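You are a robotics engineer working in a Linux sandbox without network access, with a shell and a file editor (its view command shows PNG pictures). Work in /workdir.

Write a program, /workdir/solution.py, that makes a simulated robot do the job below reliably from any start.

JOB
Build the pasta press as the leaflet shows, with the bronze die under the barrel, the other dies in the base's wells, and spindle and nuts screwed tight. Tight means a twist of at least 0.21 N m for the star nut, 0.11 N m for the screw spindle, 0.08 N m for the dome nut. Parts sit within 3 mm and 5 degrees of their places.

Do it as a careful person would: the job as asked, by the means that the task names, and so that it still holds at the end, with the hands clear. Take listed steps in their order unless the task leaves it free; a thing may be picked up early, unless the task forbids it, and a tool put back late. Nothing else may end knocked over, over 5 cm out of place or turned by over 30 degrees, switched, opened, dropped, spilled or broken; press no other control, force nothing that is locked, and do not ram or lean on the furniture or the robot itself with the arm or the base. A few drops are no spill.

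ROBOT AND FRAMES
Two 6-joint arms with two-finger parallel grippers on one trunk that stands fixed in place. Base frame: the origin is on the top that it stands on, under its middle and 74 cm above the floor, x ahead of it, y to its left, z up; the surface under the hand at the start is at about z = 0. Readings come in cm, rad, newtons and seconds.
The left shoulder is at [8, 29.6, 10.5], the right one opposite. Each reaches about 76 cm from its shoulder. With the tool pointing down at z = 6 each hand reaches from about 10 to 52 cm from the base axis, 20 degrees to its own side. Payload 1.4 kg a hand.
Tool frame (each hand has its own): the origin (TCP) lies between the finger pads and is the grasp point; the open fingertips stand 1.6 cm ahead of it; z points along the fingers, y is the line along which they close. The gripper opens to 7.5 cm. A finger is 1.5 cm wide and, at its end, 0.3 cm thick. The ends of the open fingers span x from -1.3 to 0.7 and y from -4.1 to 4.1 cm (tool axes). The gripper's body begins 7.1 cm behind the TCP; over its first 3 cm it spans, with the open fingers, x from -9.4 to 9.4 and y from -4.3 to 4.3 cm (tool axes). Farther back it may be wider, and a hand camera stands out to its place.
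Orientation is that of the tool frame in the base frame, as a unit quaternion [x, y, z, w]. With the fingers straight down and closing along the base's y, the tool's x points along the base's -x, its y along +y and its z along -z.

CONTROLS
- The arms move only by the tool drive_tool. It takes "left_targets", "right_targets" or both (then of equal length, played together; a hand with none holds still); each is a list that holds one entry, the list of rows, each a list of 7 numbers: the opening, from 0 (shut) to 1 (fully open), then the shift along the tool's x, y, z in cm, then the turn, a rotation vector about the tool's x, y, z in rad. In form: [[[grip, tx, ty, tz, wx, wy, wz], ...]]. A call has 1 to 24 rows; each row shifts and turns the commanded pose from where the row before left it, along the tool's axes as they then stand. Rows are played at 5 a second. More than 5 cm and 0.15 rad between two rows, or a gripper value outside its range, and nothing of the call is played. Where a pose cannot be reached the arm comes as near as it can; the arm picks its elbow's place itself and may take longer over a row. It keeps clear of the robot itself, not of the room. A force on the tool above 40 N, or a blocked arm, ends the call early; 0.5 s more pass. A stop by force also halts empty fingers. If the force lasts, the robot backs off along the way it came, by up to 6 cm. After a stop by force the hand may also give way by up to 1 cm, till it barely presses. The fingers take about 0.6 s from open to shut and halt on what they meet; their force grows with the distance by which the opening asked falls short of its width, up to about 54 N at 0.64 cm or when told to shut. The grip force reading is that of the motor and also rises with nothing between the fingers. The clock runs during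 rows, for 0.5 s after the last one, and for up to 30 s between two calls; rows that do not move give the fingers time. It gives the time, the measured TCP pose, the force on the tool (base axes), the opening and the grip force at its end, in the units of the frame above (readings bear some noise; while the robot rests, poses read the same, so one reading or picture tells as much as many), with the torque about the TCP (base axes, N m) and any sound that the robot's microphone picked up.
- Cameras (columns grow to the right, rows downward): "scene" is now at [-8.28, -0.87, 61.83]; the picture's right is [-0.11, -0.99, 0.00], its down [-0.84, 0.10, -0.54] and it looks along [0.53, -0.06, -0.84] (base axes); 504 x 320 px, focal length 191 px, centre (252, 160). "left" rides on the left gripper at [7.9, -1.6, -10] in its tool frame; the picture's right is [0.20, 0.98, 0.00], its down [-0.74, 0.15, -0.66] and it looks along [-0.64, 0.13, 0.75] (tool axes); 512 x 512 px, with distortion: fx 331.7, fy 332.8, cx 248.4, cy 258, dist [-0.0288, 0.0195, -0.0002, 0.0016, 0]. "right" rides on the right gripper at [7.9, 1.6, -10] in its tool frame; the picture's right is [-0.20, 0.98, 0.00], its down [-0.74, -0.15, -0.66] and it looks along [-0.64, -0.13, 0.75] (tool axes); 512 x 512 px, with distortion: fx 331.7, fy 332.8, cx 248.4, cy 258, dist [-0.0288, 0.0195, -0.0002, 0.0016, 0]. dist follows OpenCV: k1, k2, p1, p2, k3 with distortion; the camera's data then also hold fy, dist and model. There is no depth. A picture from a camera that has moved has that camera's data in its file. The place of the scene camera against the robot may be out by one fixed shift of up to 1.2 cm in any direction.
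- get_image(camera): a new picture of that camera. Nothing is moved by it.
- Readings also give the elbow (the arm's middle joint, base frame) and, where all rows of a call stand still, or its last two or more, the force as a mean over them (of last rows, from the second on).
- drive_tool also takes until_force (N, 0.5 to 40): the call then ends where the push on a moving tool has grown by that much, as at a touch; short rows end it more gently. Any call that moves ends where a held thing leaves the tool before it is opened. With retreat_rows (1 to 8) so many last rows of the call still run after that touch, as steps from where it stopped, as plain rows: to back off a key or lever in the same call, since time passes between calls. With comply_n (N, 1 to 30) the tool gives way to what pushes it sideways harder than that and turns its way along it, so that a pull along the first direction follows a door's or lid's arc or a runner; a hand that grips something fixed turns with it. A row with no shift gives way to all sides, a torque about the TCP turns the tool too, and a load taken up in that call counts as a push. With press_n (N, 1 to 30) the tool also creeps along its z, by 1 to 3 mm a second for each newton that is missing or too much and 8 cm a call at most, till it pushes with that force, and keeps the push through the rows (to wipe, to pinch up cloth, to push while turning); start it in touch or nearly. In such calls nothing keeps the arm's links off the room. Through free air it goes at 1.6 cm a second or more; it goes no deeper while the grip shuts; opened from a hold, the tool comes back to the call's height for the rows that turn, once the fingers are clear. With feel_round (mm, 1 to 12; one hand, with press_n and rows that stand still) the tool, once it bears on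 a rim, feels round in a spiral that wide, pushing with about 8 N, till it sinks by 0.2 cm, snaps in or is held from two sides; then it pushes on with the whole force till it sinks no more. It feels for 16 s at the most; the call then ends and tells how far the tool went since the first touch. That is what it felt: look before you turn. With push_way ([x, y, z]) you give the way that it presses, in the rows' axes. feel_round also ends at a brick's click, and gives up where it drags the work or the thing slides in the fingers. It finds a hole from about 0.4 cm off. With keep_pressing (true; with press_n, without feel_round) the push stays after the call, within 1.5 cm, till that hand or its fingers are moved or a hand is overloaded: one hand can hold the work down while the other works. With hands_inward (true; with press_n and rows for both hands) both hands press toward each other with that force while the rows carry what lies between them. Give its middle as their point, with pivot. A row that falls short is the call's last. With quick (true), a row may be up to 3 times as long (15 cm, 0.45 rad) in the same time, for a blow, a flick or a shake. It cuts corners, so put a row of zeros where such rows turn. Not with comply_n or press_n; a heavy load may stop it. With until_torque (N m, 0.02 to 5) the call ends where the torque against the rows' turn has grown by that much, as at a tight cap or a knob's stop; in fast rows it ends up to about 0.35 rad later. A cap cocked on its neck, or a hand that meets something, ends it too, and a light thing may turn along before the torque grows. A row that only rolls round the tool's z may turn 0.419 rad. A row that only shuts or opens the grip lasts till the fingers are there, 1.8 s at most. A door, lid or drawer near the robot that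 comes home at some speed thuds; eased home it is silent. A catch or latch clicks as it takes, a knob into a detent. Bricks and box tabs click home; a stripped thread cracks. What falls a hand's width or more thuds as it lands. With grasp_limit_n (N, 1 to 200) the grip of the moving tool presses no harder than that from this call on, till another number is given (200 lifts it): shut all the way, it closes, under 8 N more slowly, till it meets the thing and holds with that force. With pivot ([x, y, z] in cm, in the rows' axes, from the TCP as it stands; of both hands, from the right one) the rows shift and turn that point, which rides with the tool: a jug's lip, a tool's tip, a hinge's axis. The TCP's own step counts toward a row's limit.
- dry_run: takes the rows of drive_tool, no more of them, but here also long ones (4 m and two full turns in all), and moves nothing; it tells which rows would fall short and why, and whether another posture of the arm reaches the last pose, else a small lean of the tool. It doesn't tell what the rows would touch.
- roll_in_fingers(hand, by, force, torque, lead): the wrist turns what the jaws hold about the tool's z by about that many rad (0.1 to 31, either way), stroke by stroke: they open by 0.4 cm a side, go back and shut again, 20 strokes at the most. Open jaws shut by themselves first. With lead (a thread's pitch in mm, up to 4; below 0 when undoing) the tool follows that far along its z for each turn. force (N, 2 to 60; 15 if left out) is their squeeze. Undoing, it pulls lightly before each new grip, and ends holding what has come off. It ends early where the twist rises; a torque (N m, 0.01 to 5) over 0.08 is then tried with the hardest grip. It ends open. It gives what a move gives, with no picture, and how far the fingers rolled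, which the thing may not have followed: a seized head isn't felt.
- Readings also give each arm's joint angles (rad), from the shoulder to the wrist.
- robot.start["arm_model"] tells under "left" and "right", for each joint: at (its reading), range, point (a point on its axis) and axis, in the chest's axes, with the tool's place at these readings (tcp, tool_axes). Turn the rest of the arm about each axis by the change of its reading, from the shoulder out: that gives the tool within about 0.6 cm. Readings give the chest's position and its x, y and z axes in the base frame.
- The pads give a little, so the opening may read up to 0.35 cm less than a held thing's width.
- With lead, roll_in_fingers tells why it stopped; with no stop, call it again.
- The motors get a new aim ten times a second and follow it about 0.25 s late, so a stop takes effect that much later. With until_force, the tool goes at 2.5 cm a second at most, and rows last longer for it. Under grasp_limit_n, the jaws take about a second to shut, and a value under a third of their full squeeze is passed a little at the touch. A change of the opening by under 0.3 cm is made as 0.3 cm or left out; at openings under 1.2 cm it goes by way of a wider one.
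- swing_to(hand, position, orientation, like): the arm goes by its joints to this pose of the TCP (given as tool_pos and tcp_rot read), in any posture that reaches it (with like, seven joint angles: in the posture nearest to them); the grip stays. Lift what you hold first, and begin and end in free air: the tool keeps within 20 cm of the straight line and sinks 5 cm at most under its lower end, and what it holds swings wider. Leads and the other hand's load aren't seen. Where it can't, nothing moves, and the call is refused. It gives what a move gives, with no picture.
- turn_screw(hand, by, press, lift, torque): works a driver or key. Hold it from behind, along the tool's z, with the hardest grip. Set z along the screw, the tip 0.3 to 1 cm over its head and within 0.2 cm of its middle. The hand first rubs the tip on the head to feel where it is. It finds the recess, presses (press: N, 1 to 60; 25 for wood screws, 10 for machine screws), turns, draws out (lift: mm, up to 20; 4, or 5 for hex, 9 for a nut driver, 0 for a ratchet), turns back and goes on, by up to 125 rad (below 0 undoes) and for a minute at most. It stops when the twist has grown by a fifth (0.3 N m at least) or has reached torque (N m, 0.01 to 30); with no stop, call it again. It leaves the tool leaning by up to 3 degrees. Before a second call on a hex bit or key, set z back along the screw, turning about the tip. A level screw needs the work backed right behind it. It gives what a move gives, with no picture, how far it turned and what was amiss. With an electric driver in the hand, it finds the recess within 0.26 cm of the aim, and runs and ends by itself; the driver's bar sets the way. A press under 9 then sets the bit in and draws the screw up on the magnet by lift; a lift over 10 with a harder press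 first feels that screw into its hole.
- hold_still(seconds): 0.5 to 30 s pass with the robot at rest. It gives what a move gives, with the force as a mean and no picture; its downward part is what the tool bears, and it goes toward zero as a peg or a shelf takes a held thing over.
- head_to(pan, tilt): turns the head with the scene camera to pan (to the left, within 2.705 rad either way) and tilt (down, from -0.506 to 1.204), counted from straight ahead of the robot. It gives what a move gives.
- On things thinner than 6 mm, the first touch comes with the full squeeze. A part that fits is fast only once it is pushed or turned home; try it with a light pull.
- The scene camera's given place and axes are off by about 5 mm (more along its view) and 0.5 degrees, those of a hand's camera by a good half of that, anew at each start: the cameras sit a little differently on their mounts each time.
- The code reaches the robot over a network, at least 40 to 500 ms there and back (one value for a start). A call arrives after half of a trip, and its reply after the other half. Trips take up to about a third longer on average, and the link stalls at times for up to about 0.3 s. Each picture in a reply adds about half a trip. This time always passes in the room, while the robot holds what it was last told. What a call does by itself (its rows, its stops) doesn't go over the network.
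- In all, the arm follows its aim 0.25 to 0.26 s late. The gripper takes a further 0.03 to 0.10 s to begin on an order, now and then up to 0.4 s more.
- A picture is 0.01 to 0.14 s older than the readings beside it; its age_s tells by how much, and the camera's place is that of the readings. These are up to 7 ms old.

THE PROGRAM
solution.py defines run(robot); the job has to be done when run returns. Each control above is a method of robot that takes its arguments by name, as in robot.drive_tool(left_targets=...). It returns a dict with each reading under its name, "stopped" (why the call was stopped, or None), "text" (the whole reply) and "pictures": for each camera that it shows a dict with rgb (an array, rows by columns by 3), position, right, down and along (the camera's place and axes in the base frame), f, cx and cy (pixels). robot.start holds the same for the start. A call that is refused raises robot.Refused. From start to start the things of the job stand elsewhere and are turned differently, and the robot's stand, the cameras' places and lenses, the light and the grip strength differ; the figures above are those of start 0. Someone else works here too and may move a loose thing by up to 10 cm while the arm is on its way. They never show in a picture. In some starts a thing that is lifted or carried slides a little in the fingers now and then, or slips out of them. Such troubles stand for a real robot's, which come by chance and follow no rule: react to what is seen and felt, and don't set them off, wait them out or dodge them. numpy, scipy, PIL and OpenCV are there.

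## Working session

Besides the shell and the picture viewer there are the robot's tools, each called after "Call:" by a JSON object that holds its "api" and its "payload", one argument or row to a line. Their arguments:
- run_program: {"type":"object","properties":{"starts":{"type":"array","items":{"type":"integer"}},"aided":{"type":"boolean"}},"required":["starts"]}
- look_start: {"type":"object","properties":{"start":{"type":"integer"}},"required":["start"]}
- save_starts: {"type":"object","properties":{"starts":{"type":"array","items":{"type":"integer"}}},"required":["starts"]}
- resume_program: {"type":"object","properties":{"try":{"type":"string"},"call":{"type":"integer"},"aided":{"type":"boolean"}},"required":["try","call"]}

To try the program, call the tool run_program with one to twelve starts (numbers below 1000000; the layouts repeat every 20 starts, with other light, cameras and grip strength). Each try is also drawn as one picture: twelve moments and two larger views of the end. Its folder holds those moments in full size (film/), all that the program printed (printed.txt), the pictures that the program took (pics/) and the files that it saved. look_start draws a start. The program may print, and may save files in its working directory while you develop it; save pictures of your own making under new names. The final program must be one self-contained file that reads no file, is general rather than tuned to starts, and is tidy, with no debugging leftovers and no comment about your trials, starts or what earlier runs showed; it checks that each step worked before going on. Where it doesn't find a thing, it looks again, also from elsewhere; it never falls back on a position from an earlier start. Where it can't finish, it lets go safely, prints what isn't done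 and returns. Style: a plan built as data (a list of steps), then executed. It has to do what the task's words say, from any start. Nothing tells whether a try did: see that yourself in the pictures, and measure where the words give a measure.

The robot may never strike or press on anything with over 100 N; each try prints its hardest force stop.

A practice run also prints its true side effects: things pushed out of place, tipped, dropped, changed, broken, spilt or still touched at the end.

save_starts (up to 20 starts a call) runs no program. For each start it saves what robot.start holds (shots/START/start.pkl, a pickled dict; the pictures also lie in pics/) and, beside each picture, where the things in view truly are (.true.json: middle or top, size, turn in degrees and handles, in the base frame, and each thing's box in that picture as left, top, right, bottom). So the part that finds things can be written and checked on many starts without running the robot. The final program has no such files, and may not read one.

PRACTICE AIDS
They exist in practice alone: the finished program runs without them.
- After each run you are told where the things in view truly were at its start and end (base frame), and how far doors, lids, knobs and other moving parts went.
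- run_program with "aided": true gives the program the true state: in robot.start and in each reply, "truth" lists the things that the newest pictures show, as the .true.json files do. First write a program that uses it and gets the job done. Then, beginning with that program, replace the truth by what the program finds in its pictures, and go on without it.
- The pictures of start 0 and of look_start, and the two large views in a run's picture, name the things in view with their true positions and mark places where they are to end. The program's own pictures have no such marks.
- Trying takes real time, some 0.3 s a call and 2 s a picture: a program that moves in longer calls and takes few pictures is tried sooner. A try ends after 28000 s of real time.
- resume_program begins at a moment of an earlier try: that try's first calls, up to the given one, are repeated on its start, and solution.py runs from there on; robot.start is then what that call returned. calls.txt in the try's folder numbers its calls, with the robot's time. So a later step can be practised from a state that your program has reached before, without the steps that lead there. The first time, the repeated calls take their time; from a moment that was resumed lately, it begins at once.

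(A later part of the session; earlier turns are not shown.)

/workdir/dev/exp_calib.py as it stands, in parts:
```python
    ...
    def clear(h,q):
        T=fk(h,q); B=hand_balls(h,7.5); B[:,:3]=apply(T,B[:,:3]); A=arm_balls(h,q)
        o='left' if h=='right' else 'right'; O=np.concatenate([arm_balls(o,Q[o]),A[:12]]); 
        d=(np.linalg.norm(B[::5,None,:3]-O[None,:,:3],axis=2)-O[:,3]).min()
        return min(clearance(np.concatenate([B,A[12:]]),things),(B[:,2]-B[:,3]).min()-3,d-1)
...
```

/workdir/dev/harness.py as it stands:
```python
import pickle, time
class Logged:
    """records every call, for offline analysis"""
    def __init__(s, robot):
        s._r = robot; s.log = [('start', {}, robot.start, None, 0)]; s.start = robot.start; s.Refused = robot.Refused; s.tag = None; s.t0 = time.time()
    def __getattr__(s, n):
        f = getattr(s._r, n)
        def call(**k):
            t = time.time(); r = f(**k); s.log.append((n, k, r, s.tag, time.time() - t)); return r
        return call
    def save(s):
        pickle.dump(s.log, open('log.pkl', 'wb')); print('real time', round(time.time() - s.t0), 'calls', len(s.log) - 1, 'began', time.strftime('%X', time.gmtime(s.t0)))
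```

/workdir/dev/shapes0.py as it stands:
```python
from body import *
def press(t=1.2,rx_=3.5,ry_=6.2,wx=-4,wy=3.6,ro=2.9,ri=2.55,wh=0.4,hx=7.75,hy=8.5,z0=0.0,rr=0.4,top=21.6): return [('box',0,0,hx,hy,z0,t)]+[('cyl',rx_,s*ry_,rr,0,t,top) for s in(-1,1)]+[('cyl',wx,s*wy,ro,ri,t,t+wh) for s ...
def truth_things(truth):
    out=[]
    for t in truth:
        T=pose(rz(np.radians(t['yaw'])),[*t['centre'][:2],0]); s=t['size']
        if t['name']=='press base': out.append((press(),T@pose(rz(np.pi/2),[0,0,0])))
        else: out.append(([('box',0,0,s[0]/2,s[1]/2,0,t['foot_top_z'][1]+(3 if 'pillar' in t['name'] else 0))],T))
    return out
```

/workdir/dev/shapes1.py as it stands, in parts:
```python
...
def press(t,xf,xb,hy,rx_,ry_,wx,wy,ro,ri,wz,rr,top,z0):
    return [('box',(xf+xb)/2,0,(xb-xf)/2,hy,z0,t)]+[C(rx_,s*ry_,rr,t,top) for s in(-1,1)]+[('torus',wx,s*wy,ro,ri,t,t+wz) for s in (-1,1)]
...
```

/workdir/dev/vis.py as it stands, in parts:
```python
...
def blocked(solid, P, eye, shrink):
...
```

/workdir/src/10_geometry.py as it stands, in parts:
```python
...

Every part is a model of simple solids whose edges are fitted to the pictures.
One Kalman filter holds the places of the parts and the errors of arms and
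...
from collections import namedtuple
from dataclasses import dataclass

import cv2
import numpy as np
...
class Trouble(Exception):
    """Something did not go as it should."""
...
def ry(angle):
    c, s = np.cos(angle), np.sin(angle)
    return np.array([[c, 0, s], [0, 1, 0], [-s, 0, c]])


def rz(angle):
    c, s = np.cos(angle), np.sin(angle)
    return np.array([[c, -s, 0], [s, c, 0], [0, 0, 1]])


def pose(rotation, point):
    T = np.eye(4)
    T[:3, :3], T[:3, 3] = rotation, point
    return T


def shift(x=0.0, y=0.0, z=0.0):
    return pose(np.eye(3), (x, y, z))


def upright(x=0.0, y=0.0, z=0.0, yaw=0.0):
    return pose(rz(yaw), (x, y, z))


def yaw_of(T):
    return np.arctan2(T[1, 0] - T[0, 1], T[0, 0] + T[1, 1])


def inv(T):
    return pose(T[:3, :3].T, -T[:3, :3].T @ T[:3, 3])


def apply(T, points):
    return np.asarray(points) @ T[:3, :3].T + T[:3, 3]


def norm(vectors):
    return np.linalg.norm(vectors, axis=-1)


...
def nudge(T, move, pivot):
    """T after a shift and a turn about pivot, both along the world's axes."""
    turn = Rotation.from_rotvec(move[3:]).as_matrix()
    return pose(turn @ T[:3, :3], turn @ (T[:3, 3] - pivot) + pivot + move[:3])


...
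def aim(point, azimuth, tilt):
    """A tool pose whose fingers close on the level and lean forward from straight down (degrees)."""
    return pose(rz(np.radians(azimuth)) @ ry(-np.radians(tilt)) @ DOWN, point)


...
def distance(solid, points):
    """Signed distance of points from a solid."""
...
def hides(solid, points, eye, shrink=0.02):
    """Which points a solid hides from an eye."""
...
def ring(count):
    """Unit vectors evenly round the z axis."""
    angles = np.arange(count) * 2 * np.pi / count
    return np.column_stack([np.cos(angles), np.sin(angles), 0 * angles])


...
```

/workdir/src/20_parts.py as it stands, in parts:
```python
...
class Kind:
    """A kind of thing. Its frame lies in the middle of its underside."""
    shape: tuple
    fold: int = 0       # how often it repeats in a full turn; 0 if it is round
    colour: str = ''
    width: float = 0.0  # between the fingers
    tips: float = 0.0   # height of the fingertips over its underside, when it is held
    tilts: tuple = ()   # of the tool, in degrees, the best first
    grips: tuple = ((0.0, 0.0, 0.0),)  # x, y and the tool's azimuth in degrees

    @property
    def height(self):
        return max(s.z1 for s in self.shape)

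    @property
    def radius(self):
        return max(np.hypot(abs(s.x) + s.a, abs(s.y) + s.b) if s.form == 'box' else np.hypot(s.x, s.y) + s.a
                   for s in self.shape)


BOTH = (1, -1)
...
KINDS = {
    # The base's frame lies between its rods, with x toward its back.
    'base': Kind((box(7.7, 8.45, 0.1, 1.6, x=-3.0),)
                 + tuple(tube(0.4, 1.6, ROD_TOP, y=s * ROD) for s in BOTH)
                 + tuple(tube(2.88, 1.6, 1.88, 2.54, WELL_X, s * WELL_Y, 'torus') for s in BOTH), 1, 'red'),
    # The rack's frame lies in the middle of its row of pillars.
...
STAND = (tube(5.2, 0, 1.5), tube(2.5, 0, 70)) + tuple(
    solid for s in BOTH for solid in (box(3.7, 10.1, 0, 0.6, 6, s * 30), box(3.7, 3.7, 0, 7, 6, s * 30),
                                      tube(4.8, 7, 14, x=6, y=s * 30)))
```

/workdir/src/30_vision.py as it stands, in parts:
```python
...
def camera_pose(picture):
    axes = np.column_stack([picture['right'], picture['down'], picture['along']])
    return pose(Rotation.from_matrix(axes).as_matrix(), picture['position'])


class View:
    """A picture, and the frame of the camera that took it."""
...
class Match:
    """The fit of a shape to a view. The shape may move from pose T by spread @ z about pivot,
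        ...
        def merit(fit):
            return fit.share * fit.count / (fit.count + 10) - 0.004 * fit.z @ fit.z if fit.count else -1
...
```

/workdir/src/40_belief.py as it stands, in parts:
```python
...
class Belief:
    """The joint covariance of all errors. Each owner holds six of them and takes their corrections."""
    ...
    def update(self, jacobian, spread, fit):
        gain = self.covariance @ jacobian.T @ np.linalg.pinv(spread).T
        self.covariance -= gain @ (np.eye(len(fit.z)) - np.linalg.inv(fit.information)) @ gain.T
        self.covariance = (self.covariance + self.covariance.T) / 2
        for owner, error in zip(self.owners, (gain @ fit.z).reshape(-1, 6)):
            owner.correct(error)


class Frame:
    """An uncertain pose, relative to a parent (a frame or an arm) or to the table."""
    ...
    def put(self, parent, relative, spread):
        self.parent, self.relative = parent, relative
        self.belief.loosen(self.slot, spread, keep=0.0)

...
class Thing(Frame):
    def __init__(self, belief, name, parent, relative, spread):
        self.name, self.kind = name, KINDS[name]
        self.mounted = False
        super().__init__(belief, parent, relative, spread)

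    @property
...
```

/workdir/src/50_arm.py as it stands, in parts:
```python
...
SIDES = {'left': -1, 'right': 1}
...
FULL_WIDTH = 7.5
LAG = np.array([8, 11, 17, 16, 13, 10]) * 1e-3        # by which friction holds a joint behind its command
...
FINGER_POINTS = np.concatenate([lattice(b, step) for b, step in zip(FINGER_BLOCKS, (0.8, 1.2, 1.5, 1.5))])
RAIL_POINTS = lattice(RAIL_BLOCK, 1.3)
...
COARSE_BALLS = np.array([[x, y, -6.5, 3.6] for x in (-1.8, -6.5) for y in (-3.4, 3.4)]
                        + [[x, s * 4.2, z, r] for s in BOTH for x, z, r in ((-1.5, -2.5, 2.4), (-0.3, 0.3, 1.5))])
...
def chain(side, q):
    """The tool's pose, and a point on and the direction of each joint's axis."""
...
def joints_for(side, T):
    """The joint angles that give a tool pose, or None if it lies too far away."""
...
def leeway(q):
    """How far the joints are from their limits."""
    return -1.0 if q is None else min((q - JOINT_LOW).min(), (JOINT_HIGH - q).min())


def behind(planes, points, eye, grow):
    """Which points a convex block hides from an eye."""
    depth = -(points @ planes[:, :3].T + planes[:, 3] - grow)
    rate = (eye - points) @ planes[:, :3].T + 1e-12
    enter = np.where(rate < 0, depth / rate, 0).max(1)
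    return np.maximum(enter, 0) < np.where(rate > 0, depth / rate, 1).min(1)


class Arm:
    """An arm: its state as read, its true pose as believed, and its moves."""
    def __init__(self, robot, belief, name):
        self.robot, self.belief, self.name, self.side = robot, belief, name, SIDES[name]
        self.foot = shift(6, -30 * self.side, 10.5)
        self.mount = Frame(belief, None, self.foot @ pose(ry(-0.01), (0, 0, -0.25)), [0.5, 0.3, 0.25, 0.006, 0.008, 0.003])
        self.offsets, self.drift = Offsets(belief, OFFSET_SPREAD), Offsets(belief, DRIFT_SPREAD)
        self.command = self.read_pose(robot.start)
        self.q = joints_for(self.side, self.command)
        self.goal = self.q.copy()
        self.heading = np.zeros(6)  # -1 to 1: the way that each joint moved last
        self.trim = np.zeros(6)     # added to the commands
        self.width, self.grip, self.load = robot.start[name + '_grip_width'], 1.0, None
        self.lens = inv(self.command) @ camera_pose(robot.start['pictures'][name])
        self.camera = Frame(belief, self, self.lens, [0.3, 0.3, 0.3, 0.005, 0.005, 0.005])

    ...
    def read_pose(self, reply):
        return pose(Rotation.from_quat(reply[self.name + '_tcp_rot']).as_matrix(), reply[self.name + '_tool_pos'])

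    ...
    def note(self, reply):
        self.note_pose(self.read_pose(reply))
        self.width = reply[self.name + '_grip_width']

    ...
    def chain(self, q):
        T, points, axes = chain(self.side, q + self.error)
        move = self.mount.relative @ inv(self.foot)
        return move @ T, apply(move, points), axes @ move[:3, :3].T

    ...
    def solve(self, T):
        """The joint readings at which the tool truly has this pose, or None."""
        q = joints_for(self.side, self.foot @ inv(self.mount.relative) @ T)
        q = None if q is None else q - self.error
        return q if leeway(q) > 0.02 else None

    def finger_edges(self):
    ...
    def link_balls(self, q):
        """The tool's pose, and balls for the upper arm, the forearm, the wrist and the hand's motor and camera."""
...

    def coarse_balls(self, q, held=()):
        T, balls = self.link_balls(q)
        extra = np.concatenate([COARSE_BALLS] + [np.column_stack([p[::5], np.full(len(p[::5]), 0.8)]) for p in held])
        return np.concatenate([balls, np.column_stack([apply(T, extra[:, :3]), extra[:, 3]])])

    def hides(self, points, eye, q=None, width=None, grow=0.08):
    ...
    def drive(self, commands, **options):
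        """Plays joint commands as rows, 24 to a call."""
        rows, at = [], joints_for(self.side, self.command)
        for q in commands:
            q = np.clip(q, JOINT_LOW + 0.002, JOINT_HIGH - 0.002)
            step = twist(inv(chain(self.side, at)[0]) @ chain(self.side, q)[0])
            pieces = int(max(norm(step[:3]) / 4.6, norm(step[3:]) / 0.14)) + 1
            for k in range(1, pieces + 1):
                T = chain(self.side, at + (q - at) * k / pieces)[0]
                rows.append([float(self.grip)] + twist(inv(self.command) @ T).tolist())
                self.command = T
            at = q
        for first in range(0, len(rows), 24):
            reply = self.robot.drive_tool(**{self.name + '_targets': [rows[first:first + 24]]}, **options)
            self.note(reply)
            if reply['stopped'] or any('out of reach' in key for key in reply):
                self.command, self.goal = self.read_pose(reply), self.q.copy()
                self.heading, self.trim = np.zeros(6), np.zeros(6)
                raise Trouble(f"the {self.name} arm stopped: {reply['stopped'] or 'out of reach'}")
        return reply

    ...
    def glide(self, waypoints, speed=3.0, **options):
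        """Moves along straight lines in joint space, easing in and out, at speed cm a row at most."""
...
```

View /workdir/tmp/m0.png

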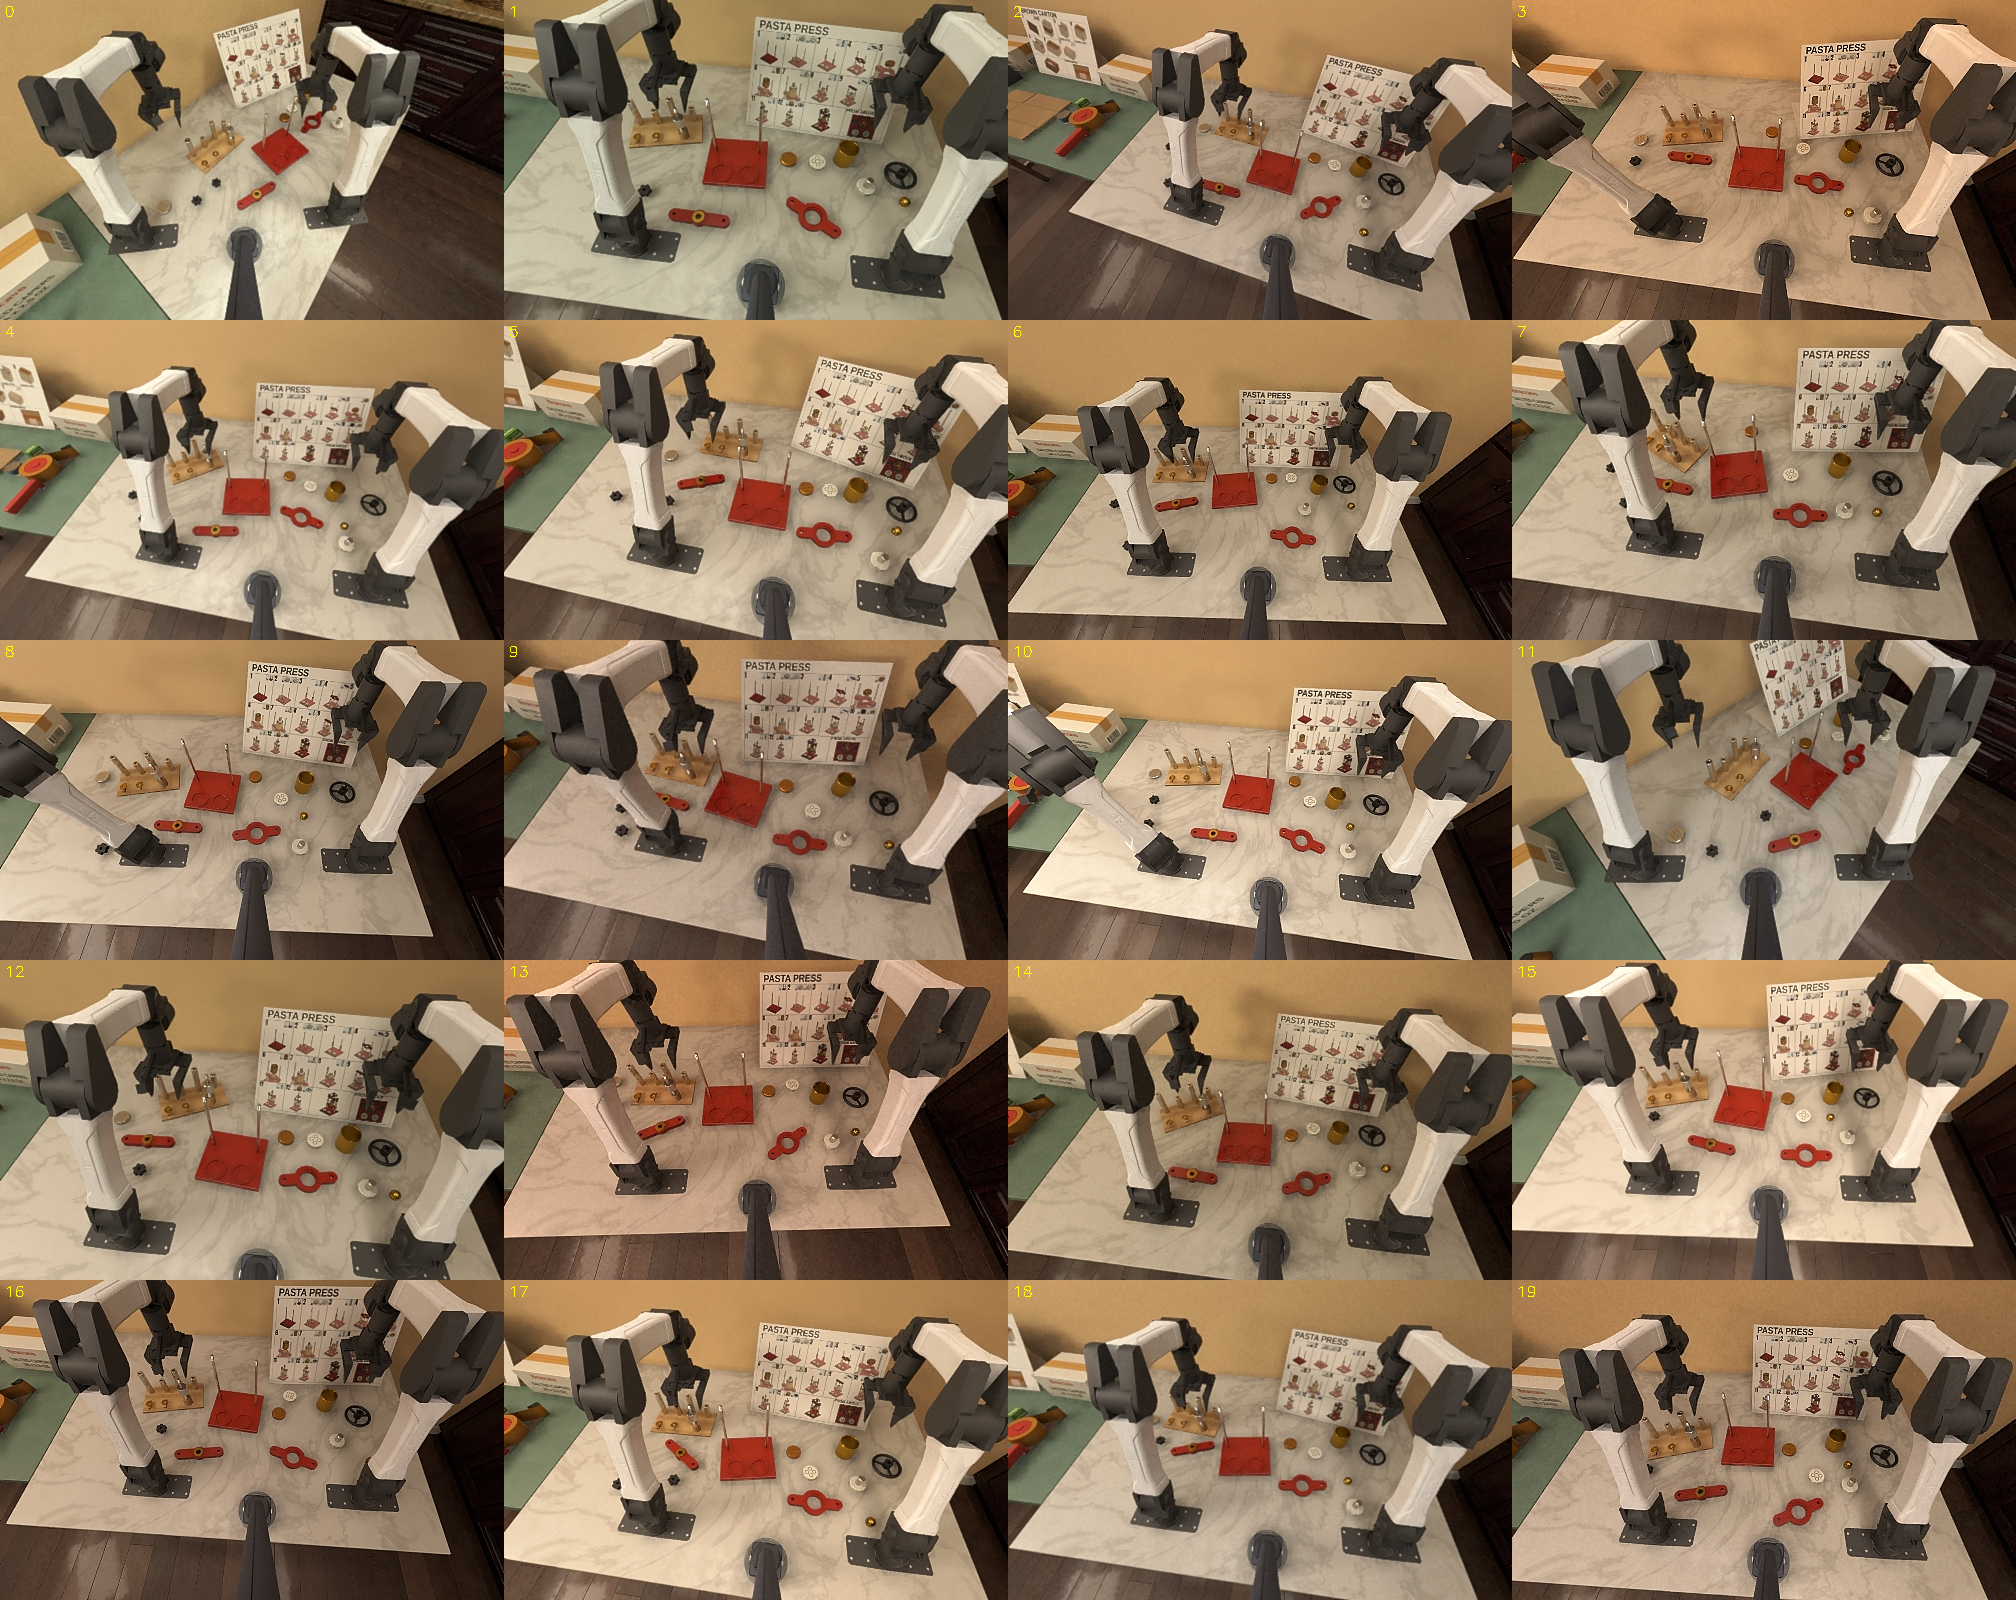

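```bash
cd /workdir && python3 - <<'E'
import json,numpy as np,collections
D=collections.defaultdict(list)
for s in range(20):
    seen={}
    for c in ('scene','left','right'):
        for t in json.load(open(f'shots/{s}/pics/000_{c}.true.json'))['things']: seen[(t['name'],tuple(t['centre']))]=t
    d=list(seen.values())
    b=[t for t in d if t['name']=='press base'][0]; a=np.radians(b['yaw']+90); R=np.array([[np.cos(a),-np.sin(a)],[np.sin(a),np.cos(a)]]); o=np.array(b['centre'][:2])+R[:,0]*3
    for t in d: D[t['name']].append([*((np.array(t['centre'][:2])-o)@R),t['yaw']-b['yaw']])
    print(s,len(d),end='; ')
print()
for k,v in D.items(): v=np.array(v); print(k,len(v),v.min(0).round(),v.max(0).round())
E
cat > src/60_world.py <<'E'


# ---------------------------------------------------------------- the table as the robot knows it

SEEN = 0.42  # the share of a thing's edges that must show, for it to count as seen
ORIGIN = np.zeros(3)
RAY = np.array([0, -0.26, 0.966])  # in a hand camera's axes: the middle of what the fingers leave free


class World:
    """The arms and the things: looking at them, and finding ways between them."""

    def __init__(self, robot):
        self.robot, self.belief = robot, Belief()
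        self.arms = [Arm(robot, self.belief, name) for name in SIDES]
        self.head = Frame(self.belief, None, np.eye(4), np.zeros(6))
        self.things = []
        self.random = np.random.default_rng(0)

    def other(self, arm):
        return self.arms[arm is self.arms[0]]

    def add(self, name, parent, relative, spread):
        self.things.append(Thing(self.belief, name, parent, relative, spread))
        return self.things[-1]

    def all(self, name):
        return [thing for thing in self.things if thing.name == name]

    def the(self, name):
        return self.all(name)[0]

    # Looking.

    def picture(self, camera):
        reply = self.robot.get_image(camera=camera)
        for arm in self.arms:
            arm.note(reply)
        return reply['pictures'][camera]

    def look(self, arm):
        """A view from a hand. Its open fingers tell where the camera sits on it."""
        view = View(self.picture(arm.name), arm.camera)
        if arm.width > FULL_WIDTH - 0.1 and arm.calibrations < 6:
            pivot = arm.pose[:3, 3]
            noise = np.diag([0.05, 0.05, 0.05, 0.004, 0.004, 0.004]) ** 2
            fit = self.fit(view, arm, arm.finger_edges(), pivot, noise, lambda points: np.zeros(len(points), bool))
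            arm.calibrations += fit.share > SEEN
        return view

    def look_down(self):
        """A view from the head."""
        picture = self.picture('scene')
        self.head.put(None, camera_pose(picture), [0.6, 0.6, 0.8, 0.008, 0.008, 0.008])
        return View(picture, self.head)

    def fit(self, view, frame, shape, pivot, noise, hidden, needed=SEEN):
        """Fits a shape to a view and, if it shows well enough, corrects the belief by it."""
        jacobian = frame.jacobian(pivot) - view.camera.jacobian(pivot)
        spread = self.belief.spread(jacobian, noise)
        fit = Match(view, shape, frame.pose, spread, pivot, hidden).best()
        if fit.count < 20:
            return NO_FIT
        if fit.share > needed and fit.z @ fit.z < 40:
            self.belief.update(jacobian, spread, fit)
            view.pose = view.camera.pose
            return fit
        return fit._replace(share=min(fit.share, needed))

    def observe(self, view, thing, needed=SEEN):
        """Fits a thing to a view; tells what share of its edges showed, or None if it is out of sight."""
        ray = thing.middle - view.eye
        noise = np.diag([0.02, 0.02, 0.02, 0.004, 0.004, 0.004]) ** 2
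        noise[:3, :3] += np.outer(ray, ray) * 0.006 ** 2
        fit = self.fit(view, thing, thing.kind.shape, thing.middle, noise, self.cover(view.eye, [thing]), needed)
        return fit.share if fit.count else None

    def study(self, view, things):
        """Observes things, the best known first; tells the shares by thing."""
        def doubt(thing):
            return np.trace(self.belief.covariance[thing.slot, thing.slot]) - thing.kind.radius
        return {thing: self.observe(view, thing) for thing in sorted(things, key=doubt)}

    def near(self, point, radius):
        return [thing for thing in self.things
                if thing.kind.colour and norm(thing.middle[:2] - point[:2]) < radius + thing.kind.radius]

    def cover(self, eye, spared, arms=None):
        """A test of which points the arms, and all things but the spared ones, hide from an eye."""
        blocks = [(inv(thing.pose), thing.kind, thing.middle) for thing in self.things if thing not in spared]

        def hidden(points):
            result = np.zeros(len(points), bool)
            for arm in self.arms if arms is None else arms:
                result |= arm.hides(points, eye)
            ways = points - eye
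            for to_local, kind, middle in blocks:
                part = np.clip(ways @ (middle - eye) / (ways ** 2).sum(1), 0, 1)
                close = norm(eye + part[:, None] * ways - middle) < np.hypot(kind.radius, kind.height / 2)
                if close.any():
                    local, seen_from = apply(to_local, points[close]), apply(to_local, eye)
                    result[close] |= np.any([hides(s, local, seen_from) for s in kind.shape if s.form != 'mark'], 0)
            return result
        return hidden

    # Keeping clear.

    def obstacles(self, spared=()):
        """For each thing that stands still: its inverse pose, its solids, its radius and its height."""
        found = [(np.eye(4), STAND, 50, 70)]
        for thing in self.things:
            if thing not in spared and thing.parent not in self.arms:
                solids = [s for s in thing.kind.shape if s.form != 'mark']
                found.append((inv(thing.pose), solids, thing.kind.radius, thing.kind.height))
        return found

    def gaps(self, arm, q, width, obstacles, loaded=False):
        """The room between an arm and the table, and each obstacle, less an allowance for the arm's errors."""
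        T, balls = arm.link_balls(q)
        hand = [(FINGER_POINTS + [0, width / 2, 0]) * [1, s, 1] for s in BOTH] + [RAIL_POINTS]
        points = np.concatenate([apply(T, np.concatenate(hand + arm.held_points() * loaded)), balls[4:, :3]])
        radii = np.minimum(0.04 * norm(points - T[:3, 3]), 1.0)
        radii[4 - len(balls):] += balls[4:, 3]
        gaps = [(points[:, 2] - radii).min()]
        for to_local, solids, radius, height in obstacles:
            local = apply(to_local, points)
            close = np.maximum(norm(local[:, :2]) - radius, local[:, 2] - height) - radii < 5
            gaps.append(min((distance(s, local[close]) - radii[close]).min() for s in solids) if close.any() else 5)
        return np.minimum(gaps, 5)

    def apart(self, arm, q, other_q):
        """The room between the two arms, less the room that they are to leave each other."""
        a, b = arm.coarse_balls(q), self.other(arm).coarse_balls(other_q)
        return (norm(a[:, None, :3] - b[:, :3]) - a[:, 3:] - b[:, 3]).min() - 1.5

    def route(self, arm, goal):
        """Waypoints of a free way to joint readings, from a roadmap whose edges are checked as they are needed."""
        obstacles, other_q = self.obstacles(), self.other(arm).q
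        width = max(arm.width, arm.grip * FULL_WIDTH)

        def room(q):
            return min(self.gaps(arm, q, width, obstacles, True).min(), self.apart(arm, q, other_q), arm.elbow_room(q))

        ends = [(q, room(q)) for q in (arm.goal, goal)]

        def surplus(q):
            return room(q) - min([1.5] + [gap - 0.15 + 0.12 * sweep(q - end) for end, gap in ends])

        def free(a, b):
            length, done = sweep(b - a), 0.0
            while done < length:
                spare = surplus(a + (b - a) * done / length)
                if spare < 0:
                    return False
                done += max(spare, 0.8)
            return True

        if free(arm.goal, goal):
            return [goal]
        nodes, checked = [arm.goal, goal], {}
        for _ in range(6):
            nodes += [q for q in self.samples(arm, arm.goal, goal) if q is not None and surplus(q) > 0]
            lengths = sweep(np.array(nodes)[:, None] - nodes) + 3
            for (i, j), is_free in checked.items():
                lengths[i, j] = lengths[j, i] = lengths[i, j] * is_free
            for _ in range(150):
                before, path = dijkstra(lengths, indices=1, return_predecessors=True)[1], [0]
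                while before[path[-1]] >= 0:
                    path.append(before[path[-1]])
                if path[-1] != 1:
                    break
                for i, j in zip(path, path[1:]):
                    if (i, j) not in checked:
                        checked[i, j] = free(nodes[i], nodes[j])
                    if not checked[i, j]:
                        lengths[i, j] = lengths[j, i] = 0
                        break
                else:
                    return [nodes[i] for i in path[1:]]
        raise Trouble(f'no free way for the {arm.name} arm')

    def samples(self, arm, start, goal):
        """Joint readings above and behind both ends of a way, and round about between them."""
        for q in (start, goal):
            T = arm.chain(q)[0]
            for size in (3, 6, 10, 16):
                up, back = self.random.uniform(0, size, 2)
                yield arm.solve(shift(z=size) @ T)
                yield arm.solve(T @ shift(z=-size))
                yield arm.solve(shift(z=up) @ T @ pose(ry(self.random.uniform(0, 0.03 * size)), (0, 0, -back)))
        for _ in range(16):
            mix = self.random.dirichlet([1, 1, 0.6]) @ np.array([start, goal, arm.rest])
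            q = mix + self.random.normal([0, -0.15, 0, -0.15, 0, 0], 0.25)
            yield q if leeway(q) > 0.05 else None

    def travel(self, arm, goal):
        arm.trim = np.zeros(6)
        arm.glide(self.route(arm, goal))

    # Choosing where to look from.

    def viewpoints(self, arm, point, ranges):
        """Joint readings and camera places that put a point in the free part of a hand's picture."""
        lens = arm.camera.relative
        for azimuth in range(-180, 180, 15):
            for tilt in (0, 15, 30, 42, 54, 66):
                for roll in (0, 1, -1, 1.8, -1.8):
                    R = aim(ORIGIN, azimuth, tilt)[:3, :3] @ rz(roll)
                    for range_ in ranges:
                        eye = point - range_ * R @ lens[:3, :3] @ RAY
                        q = arm.solve(pose(R, eye - R @ lens[:3, 3]))
                        if leeway(q) > 0.08 and eye[2] > point[2]:
                            yield q, eye

    def vantage(self, arm, points, ranges, merit, spared=(), busy=(), blocked=None):
        """The joint readings from which a hand sees points best, by merit(eye).

        It keeps clear of the other arm at all readings in busy; blocked(eye) tells what that arm will hide.
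        """
        options = [(merit(eye) * np.exp(-sweep(q - arm.goal) / 600), q, eye)
                   for q, eye in self.viewpoints(arm, points.mean(0), ranges)]
        obstacles, best, best_q = self.obstacles(), 0.0, None
        for worth, q, eye in sorted(options, key=lambda option: -option[0]):
            if worth <= best:
                break
            if (arm.elbow_room(q) > 1.5 and all(self.apart(arm, q, other_q) > 1.5 for other_q in busy)
                    and self.gaps(arm, q, FULL_WIDTH, obstacles, True).min() > 2):
                hidden = self.cover(eye, spared, [])(points) | arm.hides(points, eye, q)
                worth *= 1 - (hidden | (blocked(eye) if blocked else False)).mean()
                if worth > best:
                    best, best_q = worth, q
        if best_q is None:
            raise Trouble(f'no place for the {arm.name} hand to look from')
        return best_q
E
python3 - <<'E'
import re
p='/workdir/src/50_arm.py'; s=open(p).read()
s=s.replace('''def behind(planes''','''def sweep(change):
    """About how far a change of the joints moves the arm's fastest point."""
    return norm(change * [55, 55, 45, 32, 26, 14])


def behind(planes''')
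s=s.replace('''        self.lens = inv(self.command)''','''        self.rest = joints_for(self.side, aim((22, -42 * self.side, 26), -30 * self.side, 40))
        self.calibrations = 0
        self.lens = inv(self.command)''')
s=s.replace('''    def coarse_balls(self, q, held=()):
        T, balls = self.link_balls(q)
        extra = np.concatenate([COARSE_BALLS] + [np.column_stack([p[::5], np.full(len(p[::5]), 0.8)]) for p in held])
        return np.concatenate([balls, np.column_stack([apply(T, extra[:, :3]), extra[:, 3]])])
''','''    def held_points(self):
        """A list that holds the skin of the load in the tool's frame, if there is a load."""
        return [apply(self.load.relative, self.load.kind.skin)] if self.load else []

    def coarse_balls(self, q):
        T, balls = self.link_balls(q)
        load = [np.insert(points[::5], 3, 0.8, 1) for points in self.held_points()]
        extra = np.concatenate([COARSE_BALLS] + load)
        return np.concatenate([balls, np.column_stack([apply(T, extra[:, :3]), extra[:, 3]])])

    def elbow_room(self, q):
        """The room between the hand and the arm's own upper arm."""
        balls = self.coarse_balls(q)
        upper, hand = balls[:7], balls[20:]
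        return (norm(upper[:, None, :3] - hand[:, :3]) - upper[:, 3:] - hand[:, 3]).min()
''')
open(p,'w').write(s)
p='/workdir/src/40_belief.py'; s=open(p).read()
s=s.replace('''        self.name, self.kind = name, KINDS[name]
        self.mounted = False
        super().__init__(belief, parent, relative, spread)
''','''        self.name, self.mounted = name, False
        super().__init__(belief, parent, relative, spread)

    @property
    def kind(self):
        return KINDS[self.name]
''')
open(p,'w').write(s)
p='/workdir/src/20_parts.py'; s=open(p).read()
s=s.replace('''    @property
    def height''','''    @cached_property
    def skin(self):
        return skin(self.shape)

    @cached_property
    def height''').replace('''    @property
    def radius''','''    @cached_property
    def radius''')
open(p,'w').write(s)
p='/workdir/src/10_geometry.py'; s=open(p).read()
s=s.replace("from dataclasses import dataclass\n","from dataclasses import dataclass\nfrom functools import cached_property\n")
open(p,'w').write(s)
E
python3 --version
```

```text
0 16; 1 16; 2 16; 3 16; 4 16; 5 16; 6 16; 7 16; 8 16; 9 16; 10 16; 11 16; 12 16; 13 16; 14 16; 15 16; 16 16; 17 16; 18 16; 19 16; 
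press base 20 [-3. -0.  0.] [-3.  0.  0.]
short pillar 40 [  1.   4. -41.] [23. 29. 31.]
long pillar 40 [ -1.   9. -41.] [23. 35. 31.]
brass washer 35 [ -7.  14. -41.] [16. 32. 31.]
die plate 20 [-25. -23. -34.] [ -1. -16.  42.]
crosshead bar 20 [-22.   6. -44.] [ 1. 26. 24.]
bronze die 20 [ -4. -17. -23.] [14. -3. 25.]
white die 20 [-13. -24. -33.] [ 11. -15.  34.]
steel die 11 [ -3.  35. -39.] [14. 46. 31.]
brass barrel 20 [ -6. -34. -21.] [ 12. -28.  28.]
nylon piston 20 [-22. -35. -26.] [ -5. -25.  39.]
hand wheel 20 [-13. -46. -32.] [ 13. -40.  31.]
star nut 23 [-28.  19. -40.] [ 5. 42. 37.]
screw spindle 9 [-3. 16. -2.] [11. 20. 30.]
dome nut 2 [-15. -44.   0.] [ -8. -28.   7.]
Python 3.13.15
```

```bash
cd /workdir && cat > build.py <<'E'
import glob,sys
src=''.join(open(f).read() for f in sorted(glob.glob('/workdir/src/*.py')))
open('/workdir/dev/press.py','w').write(src)
if len(sys.argv)>1 and sys.argv[1]=='final': open('/workdir/solution.py','w').write(src)
elif len(sys.argv)>1: open('/workdir/solution.py','w').write(f"import sys\nsys.path.insert(0,'/workdir/dev')\nfrom {sys.argv[1]} import run\n")
E
python3 build.py; cat > tmp/t.py <<'E'
import sys,pickle,time; sys.path.insert(0,'dev')
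from press import *
np.set_printoptions(precision=2,suppress=True,linewidth=150)
class R: pass
for s in range(20):
    r=R(); r.start=pickle.load(open(f'shots/{s}/start.pkl','rb'))
    w=World(r)
    print(s,[(a.command[:3,3],round(np.degrees(yaw_of(a.command@pose(DOWN,(0,0,0))))),a.q[0].round(2)) for a in w.arms],r.start['head pan, tilt'],round(r.start['pictures']['scene']['f']))
a=w.arms[0]
t=time.time()
for i in range(100): w.gaps(a,a.q,7.5,w.obstacles())
print((time.time()-t)/100,w.gaps(a,a.q,7.5,w.obstacles()),w.gaps(a,a.rest,7.5,w.obstacles()),a.elbow_room(a.q),a.elbow_room(a.rest),len(FINGER_POINTS),len(RAIL_POINTS))
t=time.time(); v=list(w.viewpoints(a,np.array([30,25,2.]),(30,40))); print(len(v),time.time()-t)
E
python3 tmp/t.py
```

```text
0 [(array([38.83, 22.12, 13.65]), 0, np.float64(0.21)), (array([ 39.82, -29.44,  12.47]), 0, np.float64(0.01))] [-0.113, 1.005] 191
1 [(array([39.79, 29.36, 11.72]), 0, np.float64(0.01)), (array([ 39.84, -29.41,  12.45]), 0, np.float64(0.01))] [0.12, 0.981] 255
2 [(array([39.79, 29.4 , 11.77]), 0, np.float64(0.01)), (array([ 39.85, -29.39,  12.48]), 0, np.float64(0.01))] [0.288, 0.97] 190
3 [(array([19.36, 62.86, 11.36]), 1, np.float64(-1.07)), (array([ 39.75, -29.41,  12.63]), 0, np.float64(0.01))] [0.117, 0.997] 213
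4 [(array([39.82, 29.42, 11.21]), 0, np.float64(0.01)), (array([ 39.83, -29.42,  12.51]), 0, np.float64(0.01))] [0.155, 0.942] 194
5 [(array([39.72, 29.39, 11.76]), 0, np.float64(0.01)), (array([ 39.77, -29.5 ,  12.5 ]), 0, np.float64(0.01))] [0.197, 0.949] 230
6 [(array([39.83, 29.43, 11.27]), 0, np.float64(0.01)), (array([ 39.89, -29.42,  12.48]), 0, np.float64(0.01))] [0.031, 0.929] 188
7 [(array([39.83, 29.34, 13.4 ]), 0, np.float64(0.01)), (array([ 39.8 , -29.46,  12.49]), 0, np.float64(0.01))] [0.119, 1.018] 229
8 [(array([18.99, 62.86, 12.31]), 1, np.float64(-1.08)), (array([ 39.72, -29.43,  12.62]), 0, np.float64(0.01))] [0.037, 1.049] 203
9 [(array([30.51, 29.44, 13.12]), 0, np.float64(0.01)), (array([ 39.74, -29.41,  12.52]), 0, np.float64(0.01))] [0.164, 1.065] 223
10 [(array([20.84, 62.17, 11.17]), 1, np.float64(-1.03)), (array([ 39.78, -29.48,  12.51]), 0, np.float64(0.01))] [0.11, 0.991] 199
11 [(array([38.78, 22.  , 12.12]), 0, np.float64(0.21)), (array([ 39.86, -29.43,  12.42]), 0, np.float64(0.01))] [-0.007, 1.037] 224
12 [(array([39.76, 29.4 , 11.76]), 0, np.float64(0.01)), (array([ 39.77, -29.45,  12.52]), 0, np.float64(0.01))] [0.093, 0.902] 254
13 [(array([39.72, 29.39, 11.67]), 0, np.float64(0.01)), (array([ 39.77, -29.37,  12.46]), 0, np.float64(0.01))] [-0.014, 1.075] 202
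14 [(array([39.73, 29.45, 13.7 ]), 0, np.float64(0.01)), (array([ 39.79, -29.44,  12.59]), 0, np.float64(0.01))] [0.098, 0.915] 217
15 [(array([39.74, 29.33, 11.73]), 0, np.float64(0.01)), (array([ 39.89, -29.4 ,  12.44]), 0, np.float64(0.01))] [0.04, 1.035] 214
16 [(array([39.69, 29.4 , 11.73]), 0, np.float64(0.01)), (array([ 39.8 , -29.45,  12.46]), 0, np.float64(0.01))] [0.052, 1.089] 206
17 [(array([39.48, 29.41, 11.88]), 0, np.float64(0.01)), (array([ 39.8 , -29.39,  12.46]), 0, np.float64(0.01))] [0.134, 0.927] 224
18 [(array([39.71, 29.4 , 11.69]), 0, np.float64(0.01)), (array([ 39.77, -29.44,  12.46]), 1, np.float64(0.01))] [0.124, 0.937] 206
19 [(array([39.79, 29.42, 11.66]), 0, np.float64(0.01)), (array([ 39.76, -29.49,  12.46]), 0, np.float64(0.01))] [0.063, 0.937] 219
0.0014651989936828613 [5. 5.] [5.   3.99] 10.272612920177366 7.708668464357046 282 204
48 0.15928316116333008
```

```bash
cd /workdir && cat >> src/50_arm.py <<'E'

    def rise(self):
        """Lifts the hand straight out of whatever stands round it, leaning it as the height demands."""
        T, _, axes = chain(self.side, self.goal)
        self.glide([joints_for(self.side, nudge(T, np.append([0, 0, lift], -lean * axes[1]), T[:3, 3]))
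                    for lift, lean in ((3, 0.09), (9, 0.45), (12, 0.62))], speed=2.0)
E
cat > dev/collect.py <<'E'
from press import *
import press
from harness import Logged
def truth_base(tr):
    b=[t for t in tr if t['name']=='press base'][0]
    return upright(*b['centre'][:2],0,np.radians(b['yaw']+90))@shift(x=3)
def run(robot):
    robot=Logged(robot)
    try: go(robot)
    finally: robot.save()
def go(robot):
    KINDS['leaflet']=Kind((box(10,25,0,30),),1); KINDS['unknown']=Kind((box(30,60,0,13),),1)
    w=World(robot); B=truth_base(robot.start['truth'])
    base=w.add('base',None,B,[.5,.5,0,0,0,.03])
    for a in w.arms: a.rise()
    w.add('leaflet',None,B@shift(17,-22),np.zeros(6)); w.add('unknown',None,B@shift(-5,0),np.zeros(6))
    for a in w.arms: w.travel(a,a.rest)
    robot.head_to(pan=0.0,tilt=1.05); w.picture('scene')
    for a,spots in zip(w.arms,[[(4,38),(6,18),(-16,16),(-15,36)],[(0,-36),(2,-14),(-16,-16),(-15,-36)]]):
        for s in spots:
            p=apply(B,[*s,1.]); pts=p+np.concatenate([ring(8)*8,[[0,0,0]]])
            try:
                q=w.vantage(a,pts,(28,34,40,48),lambda eye:(eye[2]-p[2])/norm(eye-p)**1.7,w.all('unknown'),[w.other(a).q])
                w.travel(a,q); w.picture(a.name); print(a.name,s,q.round(2),a.camera.pose[:3,3].round())
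            except Trouble as e: print(s,e)
        w.picture('scene')
        w.travel(a,a.rest)
E
cat > dev/fake.py <<'E'
"""kinematic stand-in for the robot: no pictures, exact following"""
import pickle, numpy as np
from press import *
class Fake:
    class Refused(Exception): pass
    def __init__(s,n):
        s.start=pickle.load(open(f'/workdir/shots/{n}/start.pkl','rb')); s.t=0; s.calls=0
        import json; s.start['truth']=json.load(open(f'/workdir/shots/{n}/pics/000_scene.true.json'))['things']
        s.T={h:pose(Rotation.from_quat(s.start[h+'_tcp_rot']).as_matrix(),s.start[h+'_tool_pos']) for h in SIDES}; s.w={h:7.5 for h in SIDES}
        s.q={h:joints_for(SIDES[h],s.T[h]) for h in SIDES}
    def reply(s):
        r={'stopped':None,'pictures':s.start['pictures'],'t':s.t,'text':''}; s.calls+=1; s.t+=.3
        for h in SIDES:
            T=chain(SIDES[h],s.q[h])[0]
            r[h+'_tcp_rot']=Rotation.from_matrix(T[:3,:3]).as_quat(); r[h+'_tool_pos']=T[:3,3]; r[h+'_grip_width']=s.w[h]
            r[h+'_force']=r[h+'_wrist_torque']=r[h+'_mean force']=[0,0,0]
        return r
    def drive_tool(s,**k):
        for h in SIDES:
            for row in k.get(h+'_targets',[[]])[0]:
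                assert norm(row[1:4])<=5 and norm(row[4:])<=.15
                s.T[h]=s.T[h]@pose(Rotation.from_rotvec(row[4:]).as_matrix(),row[1:4]); s.w[h]=row[0]*7.5; s.t+=.2
                q=joints_for(SIDES[h],s.T[h]); s.q[h]=np.clip(s.q[h],q-LAG,q+LAG)
        s.t+=.5; return s.reply()
    def get_image(s,camera): return s.reply()
    def head_to(s,**k): return s.reply()
E
python3 build.py collect; cat > tmp/t.py <<'E'
import sys,pickle,time; sys.path.insert(0,'dev')
from fake import *
import collect
np.set_printoptions(precision=2,suppress=True,linewidth=150)
for s in (1,0,8,11,9):
    r=Fake(s); t=time.time(); collect.go(r); print(s,r.t,time.time()-t)
E
python3 tmp/t.py
```

```text
left (4, 38) [-0.63  0.01  1.48  1.44  1.42  1.18] [34. 35. 32.]
left (6, 18) [-0.02 -0.08  1.57  1.43  1.43  1.27] [31. 18. 32.]
(-16, 16) no place for the left hand to look from
(-15, 36) no place for the left hand to look from
right (0, -36) [ 0.09 -0.2   1.67  1.43  1.46  1.39] [ 28. -15.  32.]
right (2, -14) [ 0.41 -0.1   1.73  1.17  1.17  0.97] [ 21. -10.  31.]
right (-16, -16) [ 0.54 -0.6   2.03  1.41  1.12  0.83] [  5. -16.  31.]
(-15, -36) no place for the right hand to look from
1 50.50000000000011 4.0802528858184814
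(4, 38) no place for the left hand to look from
left (6, 18) [0.73 0.07 1.41 1.43 1.42 1.24] [18.  1. 32.]
left (-16, 16) [1.39 0.19 1.28 1.41 1.51 1.62] [ 0. -8. 32.]
left (-15, 36) [ 1.38 -0.91  2.12  1.44  1.34  1.4 ] [-6. 21. 31.]
right (0, -36) [-0.44  0.17  1.47  1.02  1.36  1.41] [ 44. -33.  31.]
right (2, -14) [0.04 0.14 1.35 1.42 1.45 1.33] [ 36. -16.  32.]
right (-16, -16) [-0.16 -0.82  2.12  1.32  1.62  1.88] [ 24. -22.  31.]
right (-15, -36) [-0.58 -0.18  1.81  0.98  1.55  1.75] [ 39. -38.  31.]
0 72.70000000000032 4.054403066635132
left (4, 38) [-0.57  0.18  1.3   1.41  1.49  1.5 ] [42. 38. 32.]
left (6, 18) [-0.14 -0.05  1.54  1.44  1.41  1.15] [31. 21. 32.]
(-16, 16) no place for the left hand to look from
left (-15, 36) [-0.93 -0.34  1.77  1.45  1.54  1.65] [29. 41. 32.]
(0, -36) no place for the right hand to look from
right (2, -14) [ 0.81 -0.28  1.89  1.02  1.45  1.6 ] [15. -2. 31.]
right (-16, -16) [ 0.93 -0.45  1.97  1.27  1.16  0.97] [  3. -12.  31.]
(-15, -36) no place for the right hand to look from
8 58.500000000000206 3.9446237087249756
(4, 38) no place for the left hand to look from
left (6, 18) [ 0.82 -0.09  1.57  1.42  1.44  1.33] [13.  3. 32.]
left (-16, 16) [1.4  0.33 1.09 1.45 1.52 1.64] [  0. -12.  32.]
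left (-15, 36) [ 1.31 -0.46  1.97  1.34  1.11  0.81] [-3. 17. 31.]
right (0, -36) [-0.22  0.45  1.1   1.12  1.34  1.37] [ 50. -26.  31.]
right (2, -14) [-0.12  0.15  1.47  1.3   1.09  0.69] [ 31. -22.  31.]
right (-16, -16) [-0.21 -0.14  1.62  1.42  1.45  1.34] [ 32. -22.  32.]
right (-15, -36) [-0.35  0.09  1.56  0.96  1.53  1.72] [ 47. -32.  31.]
11 70.90000000000029 3.502357244491577
left (4, 38) [-0.66  0.1   1.38  1.44  1.42  1.16] [35. 37. 32.]
left (6, 18) [-0.11 -0.18  1.65  1.45  1.42  1.18] [28. 19. 32.]
(-16, 16) no place for the left hand to look from
left (-15, 36) [-1.34 -0.8   2.1   1.37  1.31  1.3 ] [21. 35. 31.]
(0, -36) no place for the right hand to look from
right (2, -14) [ 0.97 -0.45  2.    1.06  1.53  1.74] [10. -3. 31.]
right (-16, -16) [ 1.21 -0.58  2.05  1.23  1.27  1.24] [ -2. -13.  31.]
(-15, -36) no place for the right hand to look from
9 59.70000000000023 7.626304388046265
```

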